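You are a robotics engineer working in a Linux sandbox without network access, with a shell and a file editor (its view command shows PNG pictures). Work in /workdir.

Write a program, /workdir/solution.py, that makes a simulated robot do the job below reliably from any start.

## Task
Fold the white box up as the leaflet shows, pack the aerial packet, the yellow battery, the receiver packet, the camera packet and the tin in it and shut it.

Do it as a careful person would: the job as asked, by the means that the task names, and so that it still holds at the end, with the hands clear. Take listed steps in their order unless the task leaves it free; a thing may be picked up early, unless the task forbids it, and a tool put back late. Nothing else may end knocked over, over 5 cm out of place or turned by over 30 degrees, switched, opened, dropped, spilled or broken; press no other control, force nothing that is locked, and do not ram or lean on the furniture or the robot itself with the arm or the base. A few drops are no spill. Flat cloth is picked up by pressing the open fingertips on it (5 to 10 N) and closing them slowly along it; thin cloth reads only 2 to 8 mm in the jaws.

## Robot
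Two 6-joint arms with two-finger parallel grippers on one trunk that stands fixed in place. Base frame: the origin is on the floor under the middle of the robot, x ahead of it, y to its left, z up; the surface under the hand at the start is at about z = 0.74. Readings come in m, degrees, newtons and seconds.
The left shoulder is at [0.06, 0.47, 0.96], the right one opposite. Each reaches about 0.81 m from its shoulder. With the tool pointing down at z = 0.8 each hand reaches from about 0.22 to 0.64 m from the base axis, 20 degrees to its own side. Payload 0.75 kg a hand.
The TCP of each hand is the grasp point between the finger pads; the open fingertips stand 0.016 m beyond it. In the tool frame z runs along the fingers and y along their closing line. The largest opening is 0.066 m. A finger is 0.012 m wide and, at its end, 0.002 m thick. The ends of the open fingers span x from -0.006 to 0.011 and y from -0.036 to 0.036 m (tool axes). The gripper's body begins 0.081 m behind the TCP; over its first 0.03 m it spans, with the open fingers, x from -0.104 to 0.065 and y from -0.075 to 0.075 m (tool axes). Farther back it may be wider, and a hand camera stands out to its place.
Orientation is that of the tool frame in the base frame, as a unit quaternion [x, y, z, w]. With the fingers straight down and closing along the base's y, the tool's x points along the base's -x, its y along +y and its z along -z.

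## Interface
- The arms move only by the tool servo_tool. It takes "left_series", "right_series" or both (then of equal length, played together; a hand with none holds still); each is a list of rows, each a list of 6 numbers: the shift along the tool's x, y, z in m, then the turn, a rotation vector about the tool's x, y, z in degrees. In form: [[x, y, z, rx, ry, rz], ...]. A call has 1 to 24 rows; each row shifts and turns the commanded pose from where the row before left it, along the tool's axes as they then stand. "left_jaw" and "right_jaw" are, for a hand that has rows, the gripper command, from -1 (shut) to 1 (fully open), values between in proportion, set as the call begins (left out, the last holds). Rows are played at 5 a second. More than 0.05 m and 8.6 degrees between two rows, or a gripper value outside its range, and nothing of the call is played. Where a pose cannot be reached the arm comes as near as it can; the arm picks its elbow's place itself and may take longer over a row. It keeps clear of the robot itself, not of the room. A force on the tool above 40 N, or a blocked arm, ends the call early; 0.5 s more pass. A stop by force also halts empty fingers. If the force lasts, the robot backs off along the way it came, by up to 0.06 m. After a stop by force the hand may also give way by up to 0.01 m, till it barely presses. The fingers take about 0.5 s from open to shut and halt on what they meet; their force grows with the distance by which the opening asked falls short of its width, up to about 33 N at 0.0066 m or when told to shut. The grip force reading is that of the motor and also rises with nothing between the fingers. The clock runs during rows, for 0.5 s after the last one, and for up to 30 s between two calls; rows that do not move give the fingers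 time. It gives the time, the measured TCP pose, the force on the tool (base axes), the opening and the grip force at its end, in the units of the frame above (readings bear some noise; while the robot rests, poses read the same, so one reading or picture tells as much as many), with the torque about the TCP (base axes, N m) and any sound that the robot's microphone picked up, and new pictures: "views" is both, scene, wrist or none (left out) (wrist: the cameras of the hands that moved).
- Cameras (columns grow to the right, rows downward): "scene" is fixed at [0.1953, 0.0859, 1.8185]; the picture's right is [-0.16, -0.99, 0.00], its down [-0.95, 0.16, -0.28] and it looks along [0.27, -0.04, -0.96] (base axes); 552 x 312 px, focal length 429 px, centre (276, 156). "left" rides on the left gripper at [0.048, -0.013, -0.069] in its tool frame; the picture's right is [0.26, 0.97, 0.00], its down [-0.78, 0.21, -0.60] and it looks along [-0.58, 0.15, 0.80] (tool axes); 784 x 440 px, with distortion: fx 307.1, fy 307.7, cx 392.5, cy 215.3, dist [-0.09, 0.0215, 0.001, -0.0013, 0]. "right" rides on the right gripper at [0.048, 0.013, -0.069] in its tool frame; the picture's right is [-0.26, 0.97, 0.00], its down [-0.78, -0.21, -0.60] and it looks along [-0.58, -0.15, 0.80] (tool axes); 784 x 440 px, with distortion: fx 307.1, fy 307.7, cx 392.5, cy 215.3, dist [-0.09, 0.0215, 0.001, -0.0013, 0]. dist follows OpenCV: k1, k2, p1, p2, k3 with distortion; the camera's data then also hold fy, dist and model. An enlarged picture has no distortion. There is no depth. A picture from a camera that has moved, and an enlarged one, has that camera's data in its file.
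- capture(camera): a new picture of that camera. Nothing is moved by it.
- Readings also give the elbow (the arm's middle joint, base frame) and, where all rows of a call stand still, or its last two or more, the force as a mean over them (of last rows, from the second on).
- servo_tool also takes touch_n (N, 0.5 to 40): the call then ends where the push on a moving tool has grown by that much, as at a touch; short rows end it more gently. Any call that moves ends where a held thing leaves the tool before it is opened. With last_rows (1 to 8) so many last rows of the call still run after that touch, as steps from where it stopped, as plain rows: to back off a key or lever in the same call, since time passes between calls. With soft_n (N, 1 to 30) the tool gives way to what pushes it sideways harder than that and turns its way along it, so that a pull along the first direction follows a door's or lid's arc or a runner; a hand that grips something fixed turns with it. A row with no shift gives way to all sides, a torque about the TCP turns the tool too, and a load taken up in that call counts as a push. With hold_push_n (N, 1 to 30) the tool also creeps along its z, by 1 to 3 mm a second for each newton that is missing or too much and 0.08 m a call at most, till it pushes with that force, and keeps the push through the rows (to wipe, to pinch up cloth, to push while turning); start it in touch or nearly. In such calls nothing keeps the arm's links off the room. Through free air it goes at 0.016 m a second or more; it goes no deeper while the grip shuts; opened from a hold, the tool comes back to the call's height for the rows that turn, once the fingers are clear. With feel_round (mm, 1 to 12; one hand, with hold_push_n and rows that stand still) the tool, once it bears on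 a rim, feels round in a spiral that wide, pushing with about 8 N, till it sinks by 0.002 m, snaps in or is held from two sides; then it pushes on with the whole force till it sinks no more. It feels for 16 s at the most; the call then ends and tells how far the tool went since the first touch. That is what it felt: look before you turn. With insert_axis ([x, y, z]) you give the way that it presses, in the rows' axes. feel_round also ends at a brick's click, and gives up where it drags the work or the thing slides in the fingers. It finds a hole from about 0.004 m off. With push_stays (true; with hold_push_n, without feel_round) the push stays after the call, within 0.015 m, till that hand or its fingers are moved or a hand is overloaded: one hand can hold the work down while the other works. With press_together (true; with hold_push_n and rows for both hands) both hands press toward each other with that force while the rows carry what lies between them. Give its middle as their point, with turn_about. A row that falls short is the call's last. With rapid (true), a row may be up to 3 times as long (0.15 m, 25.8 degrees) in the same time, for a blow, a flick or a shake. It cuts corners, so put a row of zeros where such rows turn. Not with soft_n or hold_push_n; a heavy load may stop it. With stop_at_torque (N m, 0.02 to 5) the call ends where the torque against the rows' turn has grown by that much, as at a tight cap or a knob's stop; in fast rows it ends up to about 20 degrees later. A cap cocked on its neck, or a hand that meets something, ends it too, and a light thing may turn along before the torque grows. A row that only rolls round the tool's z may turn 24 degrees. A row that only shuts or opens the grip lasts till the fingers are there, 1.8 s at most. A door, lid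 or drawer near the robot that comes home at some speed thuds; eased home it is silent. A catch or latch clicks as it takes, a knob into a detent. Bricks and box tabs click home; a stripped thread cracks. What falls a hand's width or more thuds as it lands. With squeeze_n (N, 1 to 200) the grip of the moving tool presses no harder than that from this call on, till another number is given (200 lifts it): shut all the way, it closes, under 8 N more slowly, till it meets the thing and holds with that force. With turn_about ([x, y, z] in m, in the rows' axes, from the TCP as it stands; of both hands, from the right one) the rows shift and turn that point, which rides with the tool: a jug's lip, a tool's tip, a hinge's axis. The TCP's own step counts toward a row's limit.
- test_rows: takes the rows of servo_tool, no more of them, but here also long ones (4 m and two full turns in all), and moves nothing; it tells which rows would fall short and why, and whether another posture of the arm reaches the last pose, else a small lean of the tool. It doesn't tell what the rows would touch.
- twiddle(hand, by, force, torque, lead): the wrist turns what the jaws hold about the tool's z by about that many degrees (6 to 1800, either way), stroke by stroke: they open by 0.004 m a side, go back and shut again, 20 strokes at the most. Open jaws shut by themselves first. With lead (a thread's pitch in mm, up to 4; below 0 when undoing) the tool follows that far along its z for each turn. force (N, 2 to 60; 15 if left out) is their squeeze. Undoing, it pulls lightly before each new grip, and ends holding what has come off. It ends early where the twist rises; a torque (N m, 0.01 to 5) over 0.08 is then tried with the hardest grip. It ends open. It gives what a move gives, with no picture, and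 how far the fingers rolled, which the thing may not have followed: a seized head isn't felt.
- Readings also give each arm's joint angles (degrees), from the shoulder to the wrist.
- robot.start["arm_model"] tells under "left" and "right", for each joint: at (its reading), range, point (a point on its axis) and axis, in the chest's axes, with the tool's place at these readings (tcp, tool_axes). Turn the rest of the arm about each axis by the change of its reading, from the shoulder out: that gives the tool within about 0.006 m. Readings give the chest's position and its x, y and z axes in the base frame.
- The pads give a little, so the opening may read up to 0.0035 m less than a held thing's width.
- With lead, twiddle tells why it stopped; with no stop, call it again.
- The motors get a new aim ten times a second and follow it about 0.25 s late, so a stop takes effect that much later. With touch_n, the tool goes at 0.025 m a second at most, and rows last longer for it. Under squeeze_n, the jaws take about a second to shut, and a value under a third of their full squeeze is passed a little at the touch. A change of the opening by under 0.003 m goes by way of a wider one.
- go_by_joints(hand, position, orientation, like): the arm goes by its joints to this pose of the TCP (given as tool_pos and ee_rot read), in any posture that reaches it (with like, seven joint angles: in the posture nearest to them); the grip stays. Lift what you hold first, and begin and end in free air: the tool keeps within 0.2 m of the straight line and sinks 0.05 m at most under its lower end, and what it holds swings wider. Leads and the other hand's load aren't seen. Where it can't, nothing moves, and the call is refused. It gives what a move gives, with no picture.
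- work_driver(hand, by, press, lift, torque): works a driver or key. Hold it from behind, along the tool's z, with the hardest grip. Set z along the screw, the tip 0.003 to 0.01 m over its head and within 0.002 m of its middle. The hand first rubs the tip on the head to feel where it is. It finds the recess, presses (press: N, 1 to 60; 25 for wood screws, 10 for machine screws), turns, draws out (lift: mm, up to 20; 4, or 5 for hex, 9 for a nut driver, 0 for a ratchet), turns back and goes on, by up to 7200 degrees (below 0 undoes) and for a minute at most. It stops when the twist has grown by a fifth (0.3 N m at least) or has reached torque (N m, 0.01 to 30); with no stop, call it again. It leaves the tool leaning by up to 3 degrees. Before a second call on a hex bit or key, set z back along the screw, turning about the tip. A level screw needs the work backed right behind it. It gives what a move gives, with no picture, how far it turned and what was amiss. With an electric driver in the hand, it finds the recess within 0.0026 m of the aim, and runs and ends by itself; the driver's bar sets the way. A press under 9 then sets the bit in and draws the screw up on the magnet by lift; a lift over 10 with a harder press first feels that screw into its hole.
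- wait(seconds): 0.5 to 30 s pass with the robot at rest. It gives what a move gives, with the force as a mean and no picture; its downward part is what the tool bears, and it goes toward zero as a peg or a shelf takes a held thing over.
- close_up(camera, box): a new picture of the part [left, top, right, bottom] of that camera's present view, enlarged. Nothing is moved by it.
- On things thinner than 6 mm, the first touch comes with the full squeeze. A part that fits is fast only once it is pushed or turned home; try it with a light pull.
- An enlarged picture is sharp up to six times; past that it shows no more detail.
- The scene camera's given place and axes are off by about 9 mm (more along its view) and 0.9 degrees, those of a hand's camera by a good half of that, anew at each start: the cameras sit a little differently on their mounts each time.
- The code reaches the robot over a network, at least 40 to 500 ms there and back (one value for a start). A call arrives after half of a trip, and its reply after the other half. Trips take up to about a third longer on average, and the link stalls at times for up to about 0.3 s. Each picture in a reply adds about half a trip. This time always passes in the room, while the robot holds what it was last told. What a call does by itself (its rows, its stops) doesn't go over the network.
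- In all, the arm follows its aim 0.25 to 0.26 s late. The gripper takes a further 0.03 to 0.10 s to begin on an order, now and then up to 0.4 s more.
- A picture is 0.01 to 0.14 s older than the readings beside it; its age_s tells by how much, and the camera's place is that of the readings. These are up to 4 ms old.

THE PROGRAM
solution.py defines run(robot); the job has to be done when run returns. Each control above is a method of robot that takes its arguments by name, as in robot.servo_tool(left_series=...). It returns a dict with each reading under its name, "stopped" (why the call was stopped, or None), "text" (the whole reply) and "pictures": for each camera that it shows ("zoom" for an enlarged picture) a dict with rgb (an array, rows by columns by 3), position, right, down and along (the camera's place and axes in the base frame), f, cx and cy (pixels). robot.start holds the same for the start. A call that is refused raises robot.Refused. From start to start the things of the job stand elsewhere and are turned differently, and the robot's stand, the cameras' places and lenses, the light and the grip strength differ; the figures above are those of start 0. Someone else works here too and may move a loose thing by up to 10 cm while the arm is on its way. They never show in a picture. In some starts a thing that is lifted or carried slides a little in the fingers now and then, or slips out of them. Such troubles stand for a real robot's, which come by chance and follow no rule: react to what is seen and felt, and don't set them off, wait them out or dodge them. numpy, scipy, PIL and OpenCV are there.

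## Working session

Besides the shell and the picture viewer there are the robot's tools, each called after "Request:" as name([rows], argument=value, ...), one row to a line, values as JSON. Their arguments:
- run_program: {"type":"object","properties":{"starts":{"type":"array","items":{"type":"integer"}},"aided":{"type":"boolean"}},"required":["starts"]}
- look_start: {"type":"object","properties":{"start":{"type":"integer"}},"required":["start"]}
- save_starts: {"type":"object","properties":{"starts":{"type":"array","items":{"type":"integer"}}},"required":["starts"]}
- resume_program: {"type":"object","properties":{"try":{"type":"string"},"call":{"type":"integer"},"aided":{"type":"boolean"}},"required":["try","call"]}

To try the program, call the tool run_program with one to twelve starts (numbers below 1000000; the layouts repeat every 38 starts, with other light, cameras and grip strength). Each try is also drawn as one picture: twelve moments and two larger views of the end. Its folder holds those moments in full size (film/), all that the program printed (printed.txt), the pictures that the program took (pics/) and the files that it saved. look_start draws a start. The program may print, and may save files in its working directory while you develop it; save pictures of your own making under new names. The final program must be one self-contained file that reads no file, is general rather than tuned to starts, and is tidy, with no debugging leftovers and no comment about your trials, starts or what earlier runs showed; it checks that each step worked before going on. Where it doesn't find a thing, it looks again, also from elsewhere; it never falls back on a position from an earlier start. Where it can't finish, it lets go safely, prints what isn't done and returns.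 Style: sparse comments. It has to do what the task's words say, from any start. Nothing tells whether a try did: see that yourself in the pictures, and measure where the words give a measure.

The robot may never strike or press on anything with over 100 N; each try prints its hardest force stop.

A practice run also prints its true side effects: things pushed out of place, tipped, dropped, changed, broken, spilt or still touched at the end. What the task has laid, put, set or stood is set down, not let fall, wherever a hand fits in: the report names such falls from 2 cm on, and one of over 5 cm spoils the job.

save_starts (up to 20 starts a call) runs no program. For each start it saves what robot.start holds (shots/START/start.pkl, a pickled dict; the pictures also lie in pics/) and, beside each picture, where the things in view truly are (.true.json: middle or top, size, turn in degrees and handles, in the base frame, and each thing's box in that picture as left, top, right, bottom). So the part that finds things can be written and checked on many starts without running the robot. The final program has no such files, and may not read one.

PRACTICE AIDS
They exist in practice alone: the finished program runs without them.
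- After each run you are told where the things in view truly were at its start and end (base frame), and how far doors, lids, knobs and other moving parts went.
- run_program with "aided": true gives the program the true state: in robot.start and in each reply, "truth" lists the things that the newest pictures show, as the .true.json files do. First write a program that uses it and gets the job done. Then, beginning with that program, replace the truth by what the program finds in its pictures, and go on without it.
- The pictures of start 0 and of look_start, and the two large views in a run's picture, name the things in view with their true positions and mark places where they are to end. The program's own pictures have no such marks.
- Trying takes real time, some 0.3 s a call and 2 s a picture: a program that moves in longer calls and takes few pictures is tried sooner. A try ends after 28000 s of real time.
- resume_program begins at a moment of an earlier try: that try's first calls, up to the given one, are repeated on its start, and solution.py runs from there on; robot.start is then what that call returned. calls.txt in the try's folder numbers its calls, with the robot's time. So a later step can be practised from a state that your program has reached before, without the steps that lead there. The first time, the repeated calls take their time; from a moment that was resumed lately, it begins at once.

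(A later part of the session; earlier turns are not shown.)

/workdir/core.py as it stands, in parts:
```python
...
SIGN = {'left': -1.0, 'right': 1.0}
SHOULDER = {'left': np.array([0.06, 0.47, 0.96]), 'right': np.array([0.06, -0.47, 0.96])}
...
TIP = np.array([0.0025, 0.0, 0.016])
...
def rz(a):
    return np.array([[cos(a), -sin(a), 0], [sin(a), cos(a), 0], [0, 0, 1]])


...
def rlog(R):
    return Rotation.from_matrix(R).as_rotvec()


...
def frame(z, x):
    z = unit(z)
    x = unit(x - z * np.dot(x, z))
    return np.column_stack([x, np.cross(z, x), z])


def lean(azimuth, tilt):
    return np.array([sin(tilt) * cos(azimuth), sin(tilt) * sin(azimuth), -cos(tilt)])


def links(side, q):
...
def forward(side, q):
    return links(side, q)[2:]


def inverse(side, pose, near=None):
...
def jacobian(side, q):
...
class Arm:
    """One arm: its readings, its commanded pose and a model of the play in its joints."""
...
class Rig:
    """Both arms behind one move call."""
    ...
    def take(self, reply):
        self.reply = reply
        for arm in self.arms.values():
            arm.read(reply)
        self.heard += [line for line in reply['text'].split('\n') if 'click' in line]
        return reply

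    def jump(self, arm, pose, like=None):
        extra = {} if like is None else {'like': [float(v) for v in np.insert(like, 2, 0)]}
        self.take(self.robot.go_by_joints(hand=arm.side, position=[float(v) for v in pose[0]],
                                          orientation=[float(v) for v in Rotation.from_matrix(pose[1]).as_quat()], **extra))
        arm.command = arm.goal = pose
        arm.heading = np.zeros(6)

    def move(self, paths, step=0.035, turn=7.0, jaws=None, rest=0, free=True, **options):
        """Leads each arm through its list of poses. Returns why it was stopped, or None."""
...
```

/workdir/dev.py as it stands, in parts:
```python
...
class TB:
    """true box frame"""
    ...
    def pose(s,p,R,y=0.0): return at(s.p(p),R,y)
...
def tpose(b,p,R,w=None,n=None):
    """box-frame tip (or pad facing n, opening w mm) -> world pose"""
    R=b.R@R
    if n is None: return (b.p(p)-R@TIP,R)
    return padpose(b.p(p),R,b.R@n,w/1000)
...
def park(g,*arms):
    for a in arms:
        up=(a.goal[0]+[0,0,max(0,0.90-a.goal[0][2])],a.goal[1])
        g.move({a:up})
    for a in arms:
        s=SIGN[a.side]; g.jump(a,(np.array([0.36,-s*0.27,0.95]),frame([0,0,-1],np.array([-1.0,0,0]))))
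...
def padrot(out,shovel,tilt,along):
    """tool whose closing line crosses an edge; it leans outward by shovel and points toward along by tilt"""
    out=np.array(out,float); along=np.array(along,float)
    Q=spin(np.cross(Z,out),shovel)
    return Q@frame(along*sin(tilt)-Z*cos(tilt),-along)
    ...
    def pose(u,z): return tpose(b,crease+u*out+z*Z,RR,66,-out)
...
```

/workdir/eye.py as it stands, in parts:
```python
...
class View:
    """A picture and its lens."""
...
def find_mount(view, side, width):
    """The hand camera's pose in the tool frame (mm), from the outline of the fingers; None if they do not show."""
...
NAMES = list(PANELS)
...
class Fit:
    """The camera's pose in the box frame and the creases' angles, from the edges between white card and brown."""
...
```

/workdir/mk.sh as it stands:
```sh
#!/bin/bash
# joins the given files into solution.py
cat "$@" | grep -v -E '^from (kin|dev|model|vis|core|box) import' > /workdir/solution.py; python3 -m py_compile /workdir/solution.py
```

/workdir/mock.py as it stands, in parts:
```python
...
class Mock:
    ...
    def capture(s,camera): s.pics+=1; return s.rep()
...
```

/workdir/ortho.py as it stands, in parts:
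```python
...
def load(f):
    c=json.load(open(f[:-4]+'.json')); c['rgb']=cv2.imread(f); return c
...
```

```bash
cd /workdir && sed -i "s/kin|dev|model|vis|core|box/kin|dev|model|vis|core|box|eye|hand|fold/" mk.sh && cat > e18.py <<'E'
def run(robot):
    g=Rig(robot); b=TB(g); L,R=g.arms['left'],g.arms['right']; log=[]
    park(g,L,R)
    def shot(a,tag): 
        r=g.take(robot.capture(camera=a.side)); log.append((tag,a.side,{k:v for k,v in r.items()}))
    for a in (R,L):
        e=-SIGN[a.side]; along=-e*Y
        poses=[([0,e*40,130],frame(-Z,-X)),([-60,e*60,60],frame(lean(-90*e,20),e*Y)),([-125,e*30,45],padrot(-X,10,30,along)),([-125,e*30,15],padrot(-X,10,30,along)),
               ([125,e*30,45],padrot(X,10,30,along)),([125,e*30,15],padrot(X,10,30,along)),([0,e*150,60],frame(lean(-90*e,50),-X)),([60,e*100,60],frame(lean(-90*e,50),e*Y)),
               ([0,e*150,50],frame(-Z,-X)),([40,0,80],frame(lean(0,30),-X)),([-40,e*60,80],frame(lean(180,15),e*Y)),([0,-e*60,70],frame(lean(-70*e,38),e*Y))]
        for i,(p,RR) in enumerate(poses):
            if a is L: p=np.array(p)+[0,100,0]
            top=tpose(b,np.array(p)+[0,0,50],RR)
            if i not in (3,5): g.jump(a,top)
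            g.move({a:tpose(b,p,RR)},jaws={a:(1,1,1,1,1,1,0,-1,1,1,-0.5,-1)[i]},rest=3); shot(a,i)
            if i not in (2,4): g.move({a:top})
        park(g,a)
    pickle.dump(log,open('log.pkl','wb'))
E
./mk.sh core.py box.py dev.py e18.py && python3 mock.py 9 2>&1 | tail -15; rm -f log.pkl
```

```text
  call 17 right ['singular [ 58.  21. 125.  65.   6. -93.]']
  call 64 left ['unreachable']
Traceback (most recent call last):
  File "/workdir/mock.py", line 51, in <module>
    with contextlib.redirect_stdout(sys.stdout if '-v' in sys.argv else io.StringIO()): f(m)
                                                                                        ~^^^
  File "solution.py", line 442, in run
    g.move({a:tpose(b,p,RR)},jaws={a:(1,1,1,1,1,1,0,-1,1,1,-0.5,-1)[i]},rest=3); shot(a,i)
    ~~~~~~^^^^^^^^^^^^^^^^^^^^^^^^^^^^^^^^^^^^^^^^^^^^^^^^^^^^^^^^^^^^^^^^^^^^^
  File "solution.py", line 236, in move
    planned = {a: a.commands(fine[a]) for a in paths}
                  ~~~~~~~~~~^^^^^^^^^
  File "solution.py", line 186, in commands
    raise Trouble('a pose is out of reach')
<run_path>.Trouble: a pose is out of reach
```

```bash
cd /workdir && sed -i 's/(\[60,e\*100,60\],frame(lean(-90\*e,50),e\*Y))/([60,e*100,60],frame(lean(-90*e,35),e*Y))/; s/(\[-40,e\*60,80\],frame(lean(180,15),e\*Y))/([-40,e*60,80],frame(lean(-120*e,15),e*Y))/; s/(\[0,-e\*60,70\]/([0,-e*20,70]/; s/\[0,e\*150,60\],frame(lean(-90\*e,50)/[0,e*150,60],frame(lean(-90*e,30)/' e18.py && ./mk.sh core.py box.py dev.py e18.py && python3 mock.py 9 2>&1 | tail -5; rm -f log.pkl
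```

```text
    planned = {a: a.commands(fine[a]) for a in paths}
                  ~~~~~~~~~~^^^^^^^^^
  File "solution.py", line 186, in commands
    raise Trouble('a pose is out of reach')
<run_path>.Trouble: a pose is out of reach
```

```bash
cd /workdir && sed -i 's/^            if i not in (3,5): g.jump(a,top)/            q=inverse(a.side,top)\n            if q is None or q[2]<45: continue\n            if i not in (3,5): g.jump(a,top)/; s/np.array(p)+\[0,100,0\]/np.array(p)+[0,130,0]/' e18.py && ./mk.sh core.py box.py dev.py e18.py && python3 mock.py 9 2>&1 | tail -5; rm -f log.pkl
```

```text
  call 15 right ['singular [  58.   27.  123.  108.    6. -136.]']
  call 17 right ['singular [ 58.  21. 125.  65.   6. -93.]']
mock ok: calls 90 time 121 pictures 22
```

Request:
run_program(starts=[9], aided=true)

```text
start 9: the program crashed; ended at 8 s after 7 calls; force stops 0; side effects: none; picture: runs/027_start9/film.png
truly, at the start (base frame, m): white box middle [0.406, -0.065, 0.741], turned -5.0 degrees; aerial packet middle [0.555, 0.364, 0.751], turned 133.0 degrees; white box inside top [0.407, -0.064, 0.743], turned -5.0 degrees; yellow battery middle [0.314, -0.41, 0.75], turned 108.0 degrees; receiver packet middle [0.301, 0.372, 0.75], turned -95.0 degrees; camera packet middle [0.367, 0.508, 0.751], turned -70.0 degrees; tin middle [0.48, -0.374, 0.751], turned -159.0 degrees; white box lid flap middle [0.432, 0.236, 0.741], turned to 0.0 degrees (shut 90.0, open 0.0); white box lid middle [0.424, 0.14, 0.741], turned to 0.0 degrees (shut 90.0, open 0.0); white box left lid wing middle [0.309, 0.153, 0.741], turned to 0.0 degrees (shut 90.0, open 0.0); white box right lid wing middle [0.539, 0.134, 0.741], turned to 0.0 degrees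 (shut 90.0, open 0.0); white box left front ear middle [0.272, -0.162, 0.741], turned to -0.0 degrees (shut 90.0, open 0.0); white box back wall middle [0.415, 0.04, 0.741], turned to -0.0 degrees (shut 90.0, open 0.0); white box front wall middle [0.397, -0.171, 0.741], turned to -0.0 degrees (shut 90.0, open 0.0); white box wall top middle [0.395, -0.198, 0.741], turned to -0.0 degrees (shut 90.0, open 0.0); white box left side middle [0.281, -0.055, 0.741], turned to 0.0 degrees (shut 90.0, open 0.0)
truly, at the end (base frame, m): white box middle [0.406, -0.065, 0.741], turned -5.0 degrees; aerial packet middle [0.555, 0.364, 0.751], turned 133.0 degrees; white box inside top [0.407, -0.064, 0.743], turned -5.0 degrees; yellow battery middle [0.314, -0.41, 0.75], turned 108.0 degrees; receiver packet middle [0.301, 0.372, 0.75], turned -95.0 degrees; camera packet middle [0.367, 0.508, 0.751], turned -70.0 degrees; tin middle [0.48, -0.374, 0.751], turned -159.0 degrees; white box front wall middle [0.397, -0.171, 0.741], turned to -0.0 degrees (shut 90.0, open 0.0); white box wall top middle [0.395, -0.198, 0.741], turned to -0.0 degrees (shut 90.0, open 0.0); white box inner wall middle [0.393, -0.225, 0.741], turned to -0.0 degrees (shut 90.0, open 0.0); white box right side middle [0.532, -0.076, 0.741], turned to 0.0 degrees (shut 90.0, open 0.0); white box left side middle [0.281, -0.055, 0.741], turned to 0.0 degrees (shut 90.0, open 0.0); white box right front ear middle [0.522, -0.183, 0.741], turned to -0.0 degrees (shut 90.0, open 0.0); white box left front ear middle [0.272, -0.162, 0.741], turned to -0.0 degrees (shut 90.0, open 0.0); white box back wall middle [0.415, 0.04, 0.741], turned to -0.0 degrees (shut 90.0, open 0.0); white box lid flap middle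 [0.432, 0.236, 0.741], turned to 0.0 degrees (shut 90.0, open 0.0)
truly, parts that move: white box lid flap turns from 90 (shut) to 0 (open) degrees: 0 at the start, 0 to 0 on the way, 0 at the end; white box lid turns from 90 (shut) to 0 (open) degrees: 0 at the start, 0 to 0 on the way, 0 at the end; white box left lid wing turns from 90 (shut) to 0 (open) degrees: 0 at the start, 0 to 0 on the way, 0 at the end; white box right lid wing turns from 90 (shut) to 0 (open) degrees: 0 at the start, 0 to 0 on the way, 0 at the end; white box left front ear turns from 90 (shut) to 0 (open) degrees: -0 at the start, -0 to -0 on the way, -0 at the end; white box back wall turns from 90 (shut) to 0 (open) degrees: -0 at the start, -0 to -0 on the way, -0 at the end; white box front wall turns from 90 (shut) to 0 (open) degrees: -0 at the start, -0 to -0 on the way, -0 at the end; white box wall top turns from 90 (shut) to 0 (open) degrees: -0 at the start, -0 to -0 on the way, -0 at the end
Traceback (most recent call last):
  File "solution.py", line 444, in run
    g.move({a:tpose(b,p,RR)},jaws={a:(1,1,1,1,1,1,0,-1,1,1,-0.5,-1)[i]},rest=3); shot(a,i)
                                                                                 ~~~~^^^^^
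  File "solution.py", line 432, in shot
    r=g.take(robot.capture(camera=a.side)); log.append((tag,a.side,{k:v for k,v in r.items()}))
  File "solution.py", line 214, in take
    arm.read(reply)
    ~~~~~~~~^^^^^^^
  File "solution.py", line 154, in read
    self.pose = np.array(r[s + '_tool_pos']), Rotation.from_quat(r[s + '_ee_rot']).as_matrix()
                         ~^^^^^^^^^^^^^^^^^
KeyError: 'left_tool_pos'
```

```bash
cd /workdir && sed -i 's/r=g.take(robot.capture(camera=a.side)); log.append((tag,a.side,{k:v for k,v in r.items()}))/r=dict(g.take(robot.wait(seconds=1))); r["pictures"]=robot.capture(camera=a.side)["pictures"]; log.append((tag,a.side,r))/' e18.py && ./mk.sh core.py box.py dev.py e18.py && python3 mock.py 9 2>&1 | tail -1; rm -f log.pkl
```

```text
mock ok: calls 112 time 143 pictures 22
```

Request:
run_program(starts=[9,47], aided=true)

```text
start 9: the program ran to its end; ended at 145 s after 112 calls; force stops 0; side effects: none; picture: runs/028_start9/film.png
truly, at the start (base frame, m): white box middle [0.406, -0.065, 0.741], turned -5.0 degrees; aerial packet middle [0.555, 0.364, 0.751], turned 133.0 degrees; white box inside top [0.407, -0.064, 0.743], turned -5.0 degrees; yellow battery middle [0.314, -0.41, 0.75], turned 108.0 degrees; receiver packet middle [0.301, 0.372, 0.75], turned -95.0 degrees; camera packet middle [0.367, 0.508, 0.751], turned -70.0 degrees; tin middle [0.48, -0.374, 0.751], turned -159.0 degrees; white box lid flap middle [0.432, 0.236, 0.741], turned to 0.0 degrees (shut 90.0, open 0.0); white box lid middle [0.424, 0.14, 0.741], turned to 0.0 degrees (shut 90.0, open 0.0); white box left lid wing middle [0.309, 0.153, 0.741], turned to 0.0 degrees (shut 90.0, open 0.0); white box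 right lid wing middle [0.539, 0.134, 0.741], turned to 0.0 degrees (shut 90.0, open 0.0); white box left front ear middle [0.272, -0.162, 0.741], turned to -0.0 degrees (shut 90.0, open 0.0); white box back wall middle [0.415, 0.04, 0.741], turned to -0.0 degrees (shut 90.0, open 0.0); white box front wall middle [0.397, -0.171, 0.741], turned to -0.0 degrees (shut 90.0, open 0.0); white box wall top middle [0.395, -0.198, 0.741], turned to -0.0 degrees (shut 90.0, open 0.0); white box left side middle [0.281, -0.055, 0.741], turned to 0.0 degrees (shut 90.0, open 0.0)
truly, at the end (base frame, m): white box middle [0.406, -0.065, 0.741], turned -5.0 degrees; aerial packet middle [0.555, 0.364, 0.751], turned 133.0 degrees; white box inside top [0.407, -0.064, 0.743], turned -5.0 degrees; yellow battery middle [0.314, -0.41, 0.75], turned 108.0 degrees; receiver packet middle [0.301, 0.372, 0.75], turned -95.0 degrees; camera packet middle [0.367, 0.508, 0.751], turned -70.0 degrees; tin middle [0.48, -0.374, 0.751], turned -159.0 degrees; white box inner wall middle [0.393, -0.225, 0.741], turned to -0.0 degrees (shut 90.0, open 0.0); white box lid flap middle [0.432, 0.236, 0.741], turned to 0.0 degrees (shut 90.0, open 0.0); white box wall top middle [0.395, -0.198, 0.741], turned to -0.0 degrees (shut 90.0, open 0.0); white box front wall middle [0.397, -0.171, 0.741], turned to -0.0 degrees (shut 90.0, open 0.0); white box left lid wing middle [0.309, 0.153, 0.741], turned to 0.0 degrees (shut 90.0, open 0.0); white box lid middle [0.424, 0.14, 0.741], turned to 0.0 degrees (shut 90.0, open 0.0); white box left front ear middle [0.272, -0.162, 0.741], turned to -0.0 degrees (shut 90.0, open 0.0); white box right front ear middle [0.522, -0.183, 0.741], turned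 to -0.0 degrees (shut 90.0, open 0.0); white box right lid wing middle [0.539, 0.134, 0.741], turned to 0.0 degrees (shut 90.0, open 0.0)
truly, parts that move: white box lid flap turns from 90 (shut) to 0 (open) degrees: 0 at the start, 0 to 0 on the way, 0 at the end; white box lid turns from 90 (shut) to 0 (open) degrees: 0 at the start, 0 to 0 on the way, 0 at the end; white box left lid wing turns from 90 (shut) to 0 (open) degrees: 0 at the start, 0 to 0 on the way, 0 at the end; white box right lid wing turns from 90 (shut) to 0 (open) degrees: 0 at the start, 0 to 0 on the way, 0 at the end; white box left front ear turns from 90 (shut) to 0 (open) degrees: -0 at the start, -0 to -0 on the way, -0 at the end; white box back wall turns from 90 (shut) to 0 (open) degrees: -0 at the start, -0 to -0 on the way, -0 at the end; white box front wall turns from 90 (shut) to 0 (open) degrees: -0 at the start, -0 to -0 on the way, -0 at the end; white box wall top turns from 90 (shut) to 0 (open) degrees: -0 at the start, -0 to -0 on the way, -0 at the end

start 47: the program ran to its end; ended at 165 s after 112 calls; force stops 0; side effects: none; picture: runs/028_start47/film.png
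truly, at the start (base frame, m): white box middle [0.406, -0.065, 0.741], turned -5.0 degrees; aerial packet middle [0.555, 0.364, 0.751], turned 133.0 degrees; white box inside top [0.407, -0.064, 0.743], turned -5.0 degrees; yellow battery middle [0.314, -0.41, 0.75], turned 108.0 degrees; receiver packet middle [0.301, 0.372, 0.75], turned -95.0 degrees; camera packet middle [0.367, 0.508, 0.751], turned -70.0 degrees; white box left side middle [0.281, -0.055, 0.741], turned to 0.0 degrees (shut 90.0, open 0.0); white box left front ear middle [0.272, -0.162, 0.741], turned to -0.0 degrees (shut 90.0, open 0.0); white box left lid wing middle [0.309, 0.153, 0.741], turned to 0.0 degrees (shut 90.0, open 0.0); white box lid flap middle [0.432, 0.236, 0.741], turned to 0.0 degrees (shut 90.0, open 0.0); white box lid middle [0.424, 0.14, 0.741], turned to 0.0 degrees (shut 90.0, open 0.0); white box front wall middle [0.397, -0.171, 0.741], turned to -0.0 degrees (shut 90.0, open 0.0); white box left back ear middle [0.29, 0.05, 0.741], turned to 0.0 degrees (shut 90.0, open 0.0); white box wall top middle [0.395, -0.198, 0.741], turned to -0.0 degrees (shut 90.0, open 0.0); white box inner wall middle [0.393, -0.225, 0.741], turned to -0.0 degrees (shut 90.0, open 0.0); white box back wall middle [0.415, 0.04, 0.741], turned to -0.0 degrees (shut 90.0, open 0.0)
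truly, at the end (base frame, m): white box middle [0.406, -0.065, 0.741], turned -5.0 degrees; aerial packet middle [0.555, 0.364, 0.751], turned 133.0 degrees; white box inside top [0.407, -0.064, 0.743], turned -5.0 degrees; yellow battery middle [0.314, -0.41, 0.75], turned 108.0 degrees; receiver packet middle [0.301, 0.372, 0.75], turned -95.0 degrees; camera packet middle [0.367, 0.508, 0.751], turned -70.0 degrees; tin middle [0.48, -0.374, 0.751], turned -159.0 degrees; white box inner wall middle [0.393, -0.225, 0.741], turned to -0.0 degrees (shut 90.0, open 0.0); white box lid flap middle [0.432, 0.236, 0.741], turned to 0.0 degrees (shut 90.0, open 0.0); white box wall top middle [0.395, -0.198, 0.741], turned to -0.0 degrees (shut 90.0, open 0.0); white box front wall middle [0.397, -0.171, 0.741], turned to -0.0 degrees (shut 90.0, open 0.0); white box left lid wing middle [0.309, 0.153, 0.741], turned to 0.0 degrees (shut 90.0, open 0.0); white box lid middle [0.424, 0.14, 0.741], turned to 0.0 degrees (shut 90.0, open 0.0); white box left front ear middle [0.272, -0.162, 0.741], turned to -0.0 degrees (shut 90.0, open 0.0); white box right front ear middle [0.522, -0.183, 0.741], turned to -0.0 degrees (shut 90.0, open 0.0); white box right lid wing middle [0.539, 0.134, 0.741], turned to 0.0 degrees (shut 90.0, open 0.0)
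truly, parts that move: white box left side turns from 90 (shut) to 0 (open) degrees: 0 at the start, 0 to 0 on the way, 0 at the end; white box left front ear turns from 90 (shut) to 0 (open) degrees: -0 at the start, -0 to -0 on the way, -0 at the end; white box left lid wing turns from 90 (shut) to 0 (open) degrees: 0 at the start, 0 to 0 on the way, 0 at the end; white box lid flap turns from 90 (shut) to 0 (open) degrees: 0 at the start, 0 to 0 on the way, 0 at the end; white box lid turns from 90 (shut) to 0 (open) degrees: 0 at the start, 0 to 0 on the way, 0 at the end; white box front wall turns from 90 (shut) to 0 (open) degrees: -0 at the start, -0 to -0 on the way, -0 at the end; white box left back ear turns from 90 (shut) to 0 (open) degrees: 0 at the start, 0 to 0 on the way, 0 at the end; white box wall top turns from 90 (shut) to 0 (open) degrees: -0 at the start, -0 to -0 on the way, -0 at the end
```

```bash
cd /workdir && cat > off.py <<'E'
"""offline helpers"""
import sys,pickle
from eye import *
np.set_printoptions(precision=1,suppress=True,linewidth=190)
FLAT={k:0.0 for k in NAMES}
def draw(f,scale=1):
    o=cv2.resize(f.view.rgb[...,::-1],None,fx=scale,fy=scale,interpolation=cv2.INTER_CUBIC)
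    for u,h in zip(f.pixels,f.hits): cv2.circle(o,(int((u[0]+.5)*scale),int((u[1]+.5)*scale)),1+(scale>1),(0,200,0) if h else (0,0,255),-1)
    return o
def grid(ims,cols,scale=1,name='v/a.png'):
    ims=[cv2.resize(i,None,fx=scale,fy=scale,interpolation=cv2.INTER_AREA) for i in ims]
    while len(ims)%cols: ims.append(ims[0]*0)
    cv2.imwrite(name,np.vstack([np.hstack(ims[i:i+cols]) for i in range(0,len(ims),cols)]))
E
cat > /tmp/t5.py <<'E'
import sys; sys.path.insert(0,'/workdir')
from off import *
import time
out=[]
for run in ('028_start9','028_start47'):
    log=pickle.load(open(f'runs/{run}/log.pkl','rb')); c=np.array([406,-65,740.]); Rb=rz(-4.85); M={}; ims=[]
    for tag,h,r in log:
        v=View(r['pictures'][h]); a=Arm(h,r); mt=find_mount(v,h,a.width)
        if h not in M: M[h]=mt
        m=M[h]; p,R=forward(h,a.q)
        t=time.time(); f=Fit(v,(Rb.T@(p*1000+R@m[0]-c),Rb.T@R@m[1]),FLAT,{}); t=time.time()-t
        Rt=Rb@f.pose[1]@m[1].T; pt=(Rb@f.pose[0]+c-Rt@m[0])/1000
        qt=inverse(h,(pt,Rt),a.q); ims.append(draw(f))
        print(h[0],tag,'w',round(a.width*1000),'mt',None if mt is None else mt[0]-m[0],f.hits.sum(),len(f.hits),f"{f.spread['place']:.1f}",'tip',(pt+Rt@TIP-p-R@TIP)*1000,'rot',np.degrees(rlog(Rt@R.T)),'q',a.q.round().astype(int),'dq',qt-a.q,'rd',(a.pose[0]-p)*1000)
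        out.append((run,h,a.q,pt,Rt,f.spread['place']))
    if run=='028_start9': grid(ims[:12],3,.6)
pickle.dump(out,open('/tmp/arm.pkl','wb'))
E
python3 /tmp/t5.py
```

```text
r 0 w 66 mt [0. 0. 0.] 83 173 4.8 tip [ 2.  -0.9  0.2] rot [-2.5 -0.9  3.3] q [47 34 74  0 73 52] dq [ 0.8  1.  -1.8 -2.4  2.  -1.9] rd [ 0.3 -0.5 -0.6]
r 1 w 66 mt [ 0. -0. -0.] 179 260 1.7 tip [-2.5 -0.4 -1.5] rot [-2.1 -1.2  4.6] q [ 45  24 110  23  33 -58] dq [ 0.8  0.4 -0.9 -3.4  1.5 -1.1] rd [0.4 0.1 0.4]
r 2 w 66 mt [ 0. -0. -0.] 180 235 1.1 tip [-6.1  2.5 -1.3] rot [-1.6 -1.3  5. ] q [ 58  21 124  57   6 -85] dq [ 0.6  0.2 -0.7 -7.5  1.4  2.8] rd [0.2 0.1 0.1]
r 3 w 66 mt [-0.  0.  0.] 153 192 1.2 tip [-6.7  5.4 -0.1] rot [-0.8 -1.4  5.2] q [  58   27  124  107    6 -135] dq [ 0.7  0.2 -0.6 -9.5  0.7  4.8] rd [0.  0.5 0.2]
r 4 w 66 mt [-0. -0. -0.] 159 230 1.0 tip [-3.5 -1.1 -4.6] rot [-2.4 -1.3  3.9] q [ 28  54  59  34  62 -70] dq [ 0.8  0.8 -1.7 -3.2  1.7 -1.1] rd [ 0.2 -0.1 -0.1]
r 5 w 66 mt [ 0.  -0.1 -0.1] 143 214 2.2 tip [-3.4 -0.7 -4.5] rot [-2.4 -1.3  4.1] q [ 28  58  58  35  60 -72] dq [ 0.8  0.9 -1.9 -3.3  1.8 -1.2] rd [ 0.4 -0.4  0.4]
r 6 w 33 mt [ 0.2 -0.  -0.3] 127 207 2.0 tip [-6.4  2.  -1.8] rot [-1.4 -0.7  4.9] q [ 24  22 119  50  34 -11] dq [ 0.9  0.3 -0.7 -3.2  1.3 -1.1] rd [-0.3  0.1 -0.1]
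r 7 w 0 mt None 132 295 0.7 tip [-5.7  2.4 -3.3] rot [-2.  -1.1  4.9] q [ 25  32 102  51  39 -99] dq [ 0.9  0.5 -1.1 -3.8  1.3 -0.8] rd [-0.   0.5  0.1]
r 8 w 66 mt [ 0. -0. -0.] 61 107 3.6 tip [ 0.6 -1.3  1.2] rot [-1.9 -0.   4.3] q [ 37  28 102   0  50  42] dq [ 0.6  0.4 -1.  -2.   1.7 -2.4] rd [-0.  -0.4 -0.2]
r 9 w 66 mt [ 0. -0. -0.] 133 152 3.2 tip [2.  3.6 3.1] rot [-3.  -1.3  3.2] q [ 56  39  80 -34  50  80] dq [ 0.8  0.8 -1.6 -2.   1.7 -2.6] rd [ 0.4 -0.2  0. ]
r 10 w 17 mt [ 0.1 -0.4  0.2] 102 271 3.8 tip [-0.9 -1.6 -2.2] rot [-2.3 -1.1  4.4] q [ 43  28  96  18  53 -51] dq [ 1.   0.7 -1.3 -3.1  1.7 -1.3] rd [-0.3 -0.2 -0.6]
r 11 w 0 mt None 162 220 0.8 tip [-6.6  4.1 -2. ] rot [-2.2 -1.8  4.6] q [ 46  31 103  49  15 -88] dq [ 0.9  0.3 -0.8 -5.1  1.2  0.5] rd [0.1 0.5 0.4]
l 0 w 66 mt [0. 0. 0.] 94 185 1.5 tip [-2.2 -4.9  3.5] rot [-2.8  0.2  0.8] q [45 37 69  0 75 40] dq [-0.3 -1.3  1.6  2.2 -2.2 -0.2] rd [-0.5 -0.3 -0.4]
l 1 w 66 mt [-0. -0.  0.] 176 297 0.5 tip [ 2.1 -1.7  5. ] rot [-1.9 -0.3  1.8] q [ 41  26 106  26  39 -73] dq [-0.5 -0.9  1.   2.6 -1.5 -0.9] rd [ 0.4 -0.  -0.2]
l 2 w 66 mt [-0.  -0.1 -0. ] 193 286 0.5 tip [3.8 2.8 4. ] rot [-0.7 -0.3  2.4] q [  50   21  125   68   15 -111] dq [-0.3 -0.9  0.9  3.1 -1.2 -1.2] rd [ 0.  -0.1 -0.2]
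l 3 w 66 mt [-0.  -0.1  0. ] 187 288 0.5 tip [3.4 4.3 3.3] rot [-0.2 -0.2  2.4] q [  50   26  124   88   14 -131] dq [-0.2 -0.9  0.9  3.  -1.  -1.2] rd [-0.1 -0.5  0.3]
l 6 w 33 mt [ 0.1 -0.  -0.2] 99 194 3.1 tip [3.3 1.6 3.8] rot [-1.4 -1.   2.3] q [ 21  28 106  42  46 -14] dq [-0.7 -1.   1.6  2.9 -1.8 -1.5] rd [-0.5  0.  -0.4]
l 7 w 0 mt None 104 305 1.0 tip [4.5 2.1 5.2] rot [-1.5 -0.6  2.1] q [  23   39   88   44   51 -100] dq [-0.7 -0.9  1.3  2.5 -1.4 -1.1] rd [-0.  -0.1  0.2]
l 8 w 66 mt [ 0.   0.  -0.1] 58 116 4.7 tip [-0.6 -3.7  3.4] rot [-2.6 -0.6  1.4] q [34 32 94  0 54 29] dq [-0.4 -1.2  1.5  2.3 -2.2 -0.5] rd [0.6 0.  0.4]
l 9 w 66 mt [-0. -0. -0.] 106 138 1.5 tip [-3.3 -2.6  2. ] rot [-2.5  0.9  0.4] q [ 54  39  81 -32  45  69] dq [-0.3 -1.   1.3  1.9 -2.   0.1] rd [ 0.2 -0.1 -0.1]
l 10 w 17 mt [-0.1  0.1  0.2] 119 297 1.0 tip [ 0.7 -3.8  4.8] rot [-2.4 -0.   1.5] q [ 40  32  90  17  59 -63] dq [-0.5 -1.   1.1  2.4 -1.5 -0.7] rd [ 0.2 -0.2  0.1]
l 11 w 0 mt None 112 234 0.7 tip [4.3 3.2 5.9] rot [-1.2 -0.2  2.2] q [  43   33   98   52   24 -101] dq [-0.4 -1.   1.2  2.9 -1.3 -1.3] rd [0.2 0.1 0. ]
r 0 w 66 mt [0. 0. 0.] 75 175 5.9 tip [ 1.8 -0.5  0.5] rot [-2.3 -1.2  3.4] q [47 34 74  0 72 52] dq [ 0.9  0.8 -1.5 -2.6  1.6 -1.8] rd [ 0.2  0.1 -0.5]
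r 1 w 66 mt [-0.  0.  0.] 170 256 1.7 tip [-3.2  0.3 -1.9] rot [-1.8 -1.1  4.8] q [ 45  24 110  24  33 -58] dq [ 0.8  0.5 -0.9 -2.8  1.4 -1.7] rd [-0.2  0.4  0. ]
r 2 w 66 mt [-0.  0.  0.] 174 236 1.2 tip [-6.7  2.7 -1.1] rot [-1.4 -1.2  5.2] q [ 58  22 124  57   6 -85] dq [ 0.5  0.2 -0.6 -5.2  1.6  0.3] rd [-0.3  0.   0.4]
r 3 w 66 mt [-0.   0.1  0.1] 164 235 2.5 tip [-7.1  4.9 -0.9] rot [-0.8 -1.2  5.4] q [  58   27  124  100    6 -128] dq [ 0.6  0.3 -0.6 -8.3  1.1  3.4] rd [-0.4 -0.  -0.5]
r 4 w 66 mt [-0.  -0.  -0.1] 146 233 2.2 tip [-3.8  0.2 -4.6] rot [-2.2 -1.1  4.1] q [ 27  54  60  34  62 -70] dq [ 0.9  1.  -1.9 -2.9  1.9 -1.3] rd [-0.2  0.2 -0.3]
r 5 w 66 mt [ 0.1 -0.  -0. ] 136 229 2.4 tip [-3.4  0.2 -4.3] rot [-2.1 -1.2  4.1] q [ 28  57  58  36  60 -72] dq [ 0.8  1.  -2.1 -2.9  1.9 -1.3] rd [ 0.5 -0.1  0.4]
r 6 w 33 mt [ 0.  -0.1 -0.1] 109 206 1.9 tip [-5.9  2.  -2.2] rot [-1.3 -1.   4.9] q [ 24  22 119  50  34 -11] dq [ 0.9  0.2 -0.5 -2.7  0.9 -1.7] rd [ 0.   0.3 -0.1]
r 7 w 0 mt None 111 299 1.4 tip [-5.4  1.8 -3. ] rot [-1.7 -1.   4.9] q [ 25  32 102  51  39 -99] dq [ 0.7  0.5 -1.1 -3.4  1.5 -1.2] rd [ 0.1 -0.1  0.2]
r 8 w 66 mt [ 0.2  0.1 -0.4] 63 110 3.5 tip [ 0.3 -1.   0.4] rot [-2.  -0.5  4.5] q [ 37  28 103   0  50  42] dq [ 0.9  0.4 -0.7 -2.5  1.2 -2. ] rd [-0.3 -0.  -0.5]
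r 9 w 66 mt [ 0.2  0.  -0.4] 110 155 3.5 tip [1.5 3.8 3.6] rot [-2.8 -1.6  3.5] q [ 56  40  80 -34  51  80] dq [ 0.9  0.5 -1.  -2.4  1.1 -2.2] rd [0.2 0.4 0.4]
r 10 w 16 mt None 92 273 2.6 tip [-0.9 -2.  -1.7] rot [-2.  -1.   4.4] q [ 43  28  96  18  53 -52] dq [ 0.8  0.6 -1.1 -2.7  1.6 -1.8] rd [ 0.  -0.2 -0.1]
r 11 w 0 mt None 135 221 0.8 tip [-6.8  3.5 -3.2] rot [-2.1 -1.6  4.7] q [ 47  31 103  48  15 -86] dq [ 0.7  0.4 -0.7 -3.6  1.3 -1.1] rd [ 0.1  0.  -0.4]
l 0 w 66 mt [0. 0. 0.] 112 195 1.3 tip [-2.6 -4.7  3.8] rot [-2.9  0.2  0.6] q [45 37 69  0 75 40] dq [-0.4 -1.4  1.8  2.3 -2.3 -0.4] rd [-0.   0.1  0.1]
l 1 w 66 mt [-0.  -0.   0.1] 151 300 0.6 tip [ 1.7 -1.7  5.3] rot [-1.8 -0.2  1.7] q [ 41  26 106  26  40 -73] dq [-0.4 -0.9  0.9  2.4 -1.2 -0.8] rd [-0.2 -0.2  0.1]
l 2 w 66 mt [-1.4  3.6  5.5] 200 290 0.6 tip [3.7 2.5 4.2] rot [-0.5 -0.2  2.3] q [  50   21  125   68   15 -111] dq [-0.2 -0.9  0.7  1.8 -1.1  0.1] rd [ 0.1 -0.6  0.1]
l 3 w 66 mt None 193 293 0.6 tip [3.8 4.6 3.1] rot [ 0.  -0.2  2.3] q [  51   26  124   87   14 -130] dq [-0.2 -0.9  0.8  1.6 -1.2  0.2] rd [ 0.4 -0.  -0. ]
l 6 w 33 mt [ 0.   0.1 -0.1] 123 198 2.0 tip [4.2 1.8 4. ] rot [-1.6 -1.1  2.1] q [ 21  28 106  42  45 -14] dq [-0.8 -0.9  1.5  3.1 -1.7 -1.9] rd [0.5 0.1 0.1]
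l 7 w 0 mt None 152 312 0.9 tip [4.6 2.4 4.5] rot [-1.3 -0.5  1.9] q [  24   39   88   44   51 -100] dq [-0.7 -0.8  1.1  2.1 -1.2 -0.9] rd [ 0.3  0.2 -0.6]
l 8 w 66 mt [ 0.2 -0.1 -0.4] 59 123 5.7 tip [-1.4 -3.2  2.6] rot [-2.6 -0.4  1.2] q [35 32 95  0 54 29] dq [-0.5 -1.2  1.7  2.4 -2.2 -0.7] rd [-0.2  0.3 -0.2]
l 9 w 66 mt [ 0.1 -0.1 -0.4] 107 150 1.8 tip [-3.8 -2.8  2.3] rot [-2.6  1.   0.2] q [ 54  39  81 -32  45  69] dq [-0.3 -1.2  1.4  2.1 -2.2 -0.2] rd [ 0.1 -0.3  0.1]
l 10 w 16 mt None 137 301 0.9 tip [ 0.3 -3.1  4.1] rot [-2.1  0.1  1.3] q [ 40  32  90  18  59 -63] dq [-0.5 -0.8  1.   2.3 -1.3 -0.7] rd [-0.4  0.2 -0.7]
l 11 w 0 mt None 162 248 0.5 tip [4.  2.7 5.6] rot [-1.1 -0.2  2. ] q [  43   33   98   52   24 -101] dq [-0.4 -0.9  1.   2.2 -1.2 -0.6] rd [-0.4 -0.5 -0.3]
```

View /workdir/v/a.png

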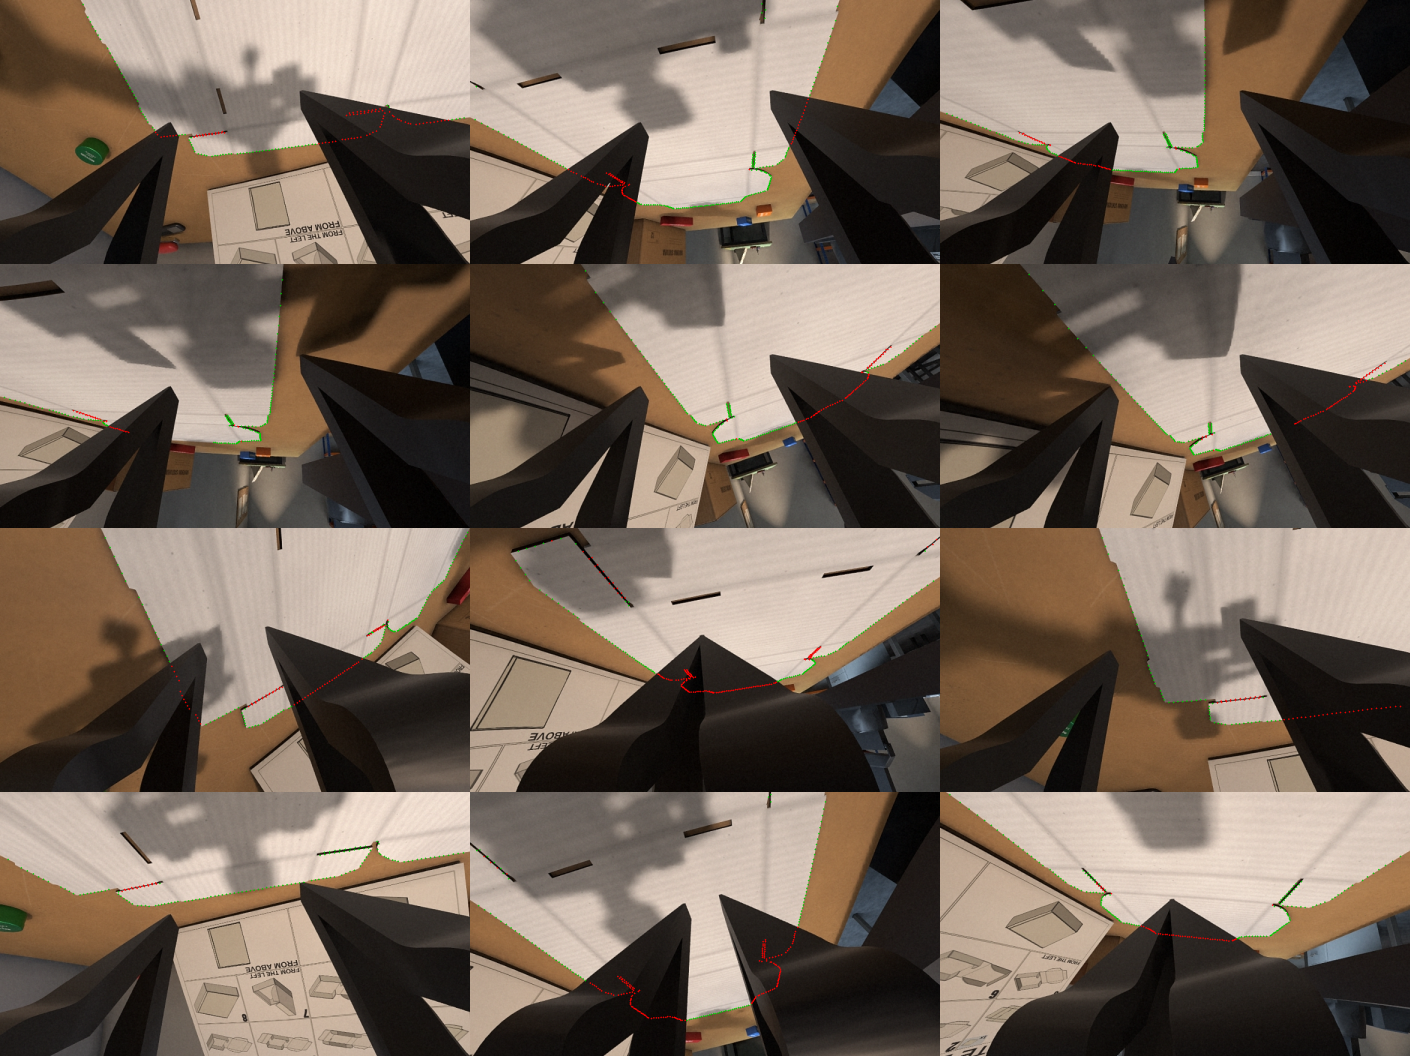

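```bash
cd /workdir
cat > /tmp/t6.py <<'E'
import sys; sys.path.insert(0,'/workdir')
from off import *
from scipy.optimize import least_squares
np.set_printoptions(precision=2)
D=pickle.load(open('/tmp/arm.pkl','rb'))
def loads(h,q):
    elbow,wrist,tcp,_=links(h,q); out=rz(SIGN[h]*q[0])[:,0]
    r1,r2,r3=(elbow-SHOULDER[h])@out,(wrist-elbow)@out,(tcp-wrist)@out
    J=jacobian(h,q); g=-J[2]*0.44
    return np.array([0,2.07*r1+1.26*r2+.44*r3,1.26*r2+.44*r3,g[3],g[4],0])
LD=[loads(d[1],d[2]) for d in D]
for mode in ('off','off+tool','off+flex','off+base','off+flex+tool'):
    def res(x,full=False):
        o=[]
        for (run,h,q,pt,Rt,sp),ld in zip(D,LD):
            k=h=='left'; p,R=forward(h,q+x[3+6*k:9+6*k]+('flex' in mode)*x[15:21]*ld)
            p=p+('tool' in mode)*R@x[21:24]/1000+('base' in mode)*x[24+3*k:27+3*k]/1000
            Q=rz(x[2]); c=np.array([.406,-.065,.74]); p2=Q@(pt-c)+c+[x[0]/1000,x[1]/1000,0]; R2=Q@Rt
            e=np.r_[(p2+R2@TIP-p-R@TIP)*1000,np.degrees(rlog(R2@R.T))*3]; o.append(e if full else e/max(1,sp*.7))
        return np.array(o) if full else np.r_[np.ravel(o),x[:3]/[.5,.5,.2],x[15:]/5]
    r=least_squares(res,np.zeros(30),loss='soft_l1'); e=res(r.x,True); good=np.array([d[5]<2.3 for d in D])
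    print(mode,'cost',round(r.cost,1),'rms',np.sqrt((e[good]**2).mean(0)),'\n  box',r.x[:3],'R',r.x[3:9],'L',r.x[9:15],'flex',r.x[15:21],'tool',r.x[21:24],'base',r.x[24:])
E
python3 /tmp/t6.py
```

```text
off cost 33.5 rms [0.48 0.89 0.52 0.75 0.48 0.35] 
  box [-0.34 -3.05 -0.28] R [ 0.57 -0.01  0.04 -2.72  0.83 -1.85] L [-0.07 -0.57  0.35  1.97 -1.24 -0.24] flex [0. 0. 0. 0. 0. 0.] tool [0. 0. 0.] base [0. 0. 0. 0. 0. 0.]
off+tool cost 26.9 rms [0.4  0.52 0.47 0.8  0.39 0.34] 
  box [-0.02 -3.5  -0.34] R [ 0.6   0.34 -0.2  -2.68  0.8  -1.82] L [-0.06 -0.1  -0.09  1.97 -1.15 -0.29] flex [ 0. -0.  0. -0.  0.  0.] tool [ 0.19 -0.28 -2.15] base [0. 0. 0. 0. 0. 0.]
off+flex cost 30.4 rms [0.38 0.76 0.47 0.69 0.45 0.42] 
  box [-0.19 -3.39 -0.31] R [ 0.51 -0.32  0.57 -2.6   0.89 -1.89] L [-0.09 -0.8   0.76  2.06 -1.14 -0.28] flex [ 0.    0.43 -1.83  5.47  0.82  0.  ] tool [0. 0. 0.] base [0. 0. 0. 0. 0. 0.]
off+base cost 21.8 rms [0.57 0.62 0.41 0.62 0.42 0.32] 
  box [ 0.01 -0.05 -0.03] R [ 0.91  0.28 -0.05 -2.7   0.74 -1.83] L [-0.11  0.29 -0.55  1.95 -1.28 -0.03] flex [-0. -0.  0.  0.  0. -0.] tool [ 0. -0.  0.] base [ 2.72  1.1   2.07 -3.55  5.32  2.89]
off+flex+tool cost 25.9 rms [0.35 0.5  0.46 0.75 0.38 0.37] 
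  box [ 0.07 -3.59 -0.36] R [ 0.56  0.3   0.07 -2.64  0.85 -1.84] L [-0.08 -0.13  0.16  2.02 -1.11 -0.34] flex [-0.    0.06 -0.98  2.11 -0.65 -0.  ] tool [ 0.13 -0.18 -2.05] base [0. 0. 0. 0. 0. 0.]
```

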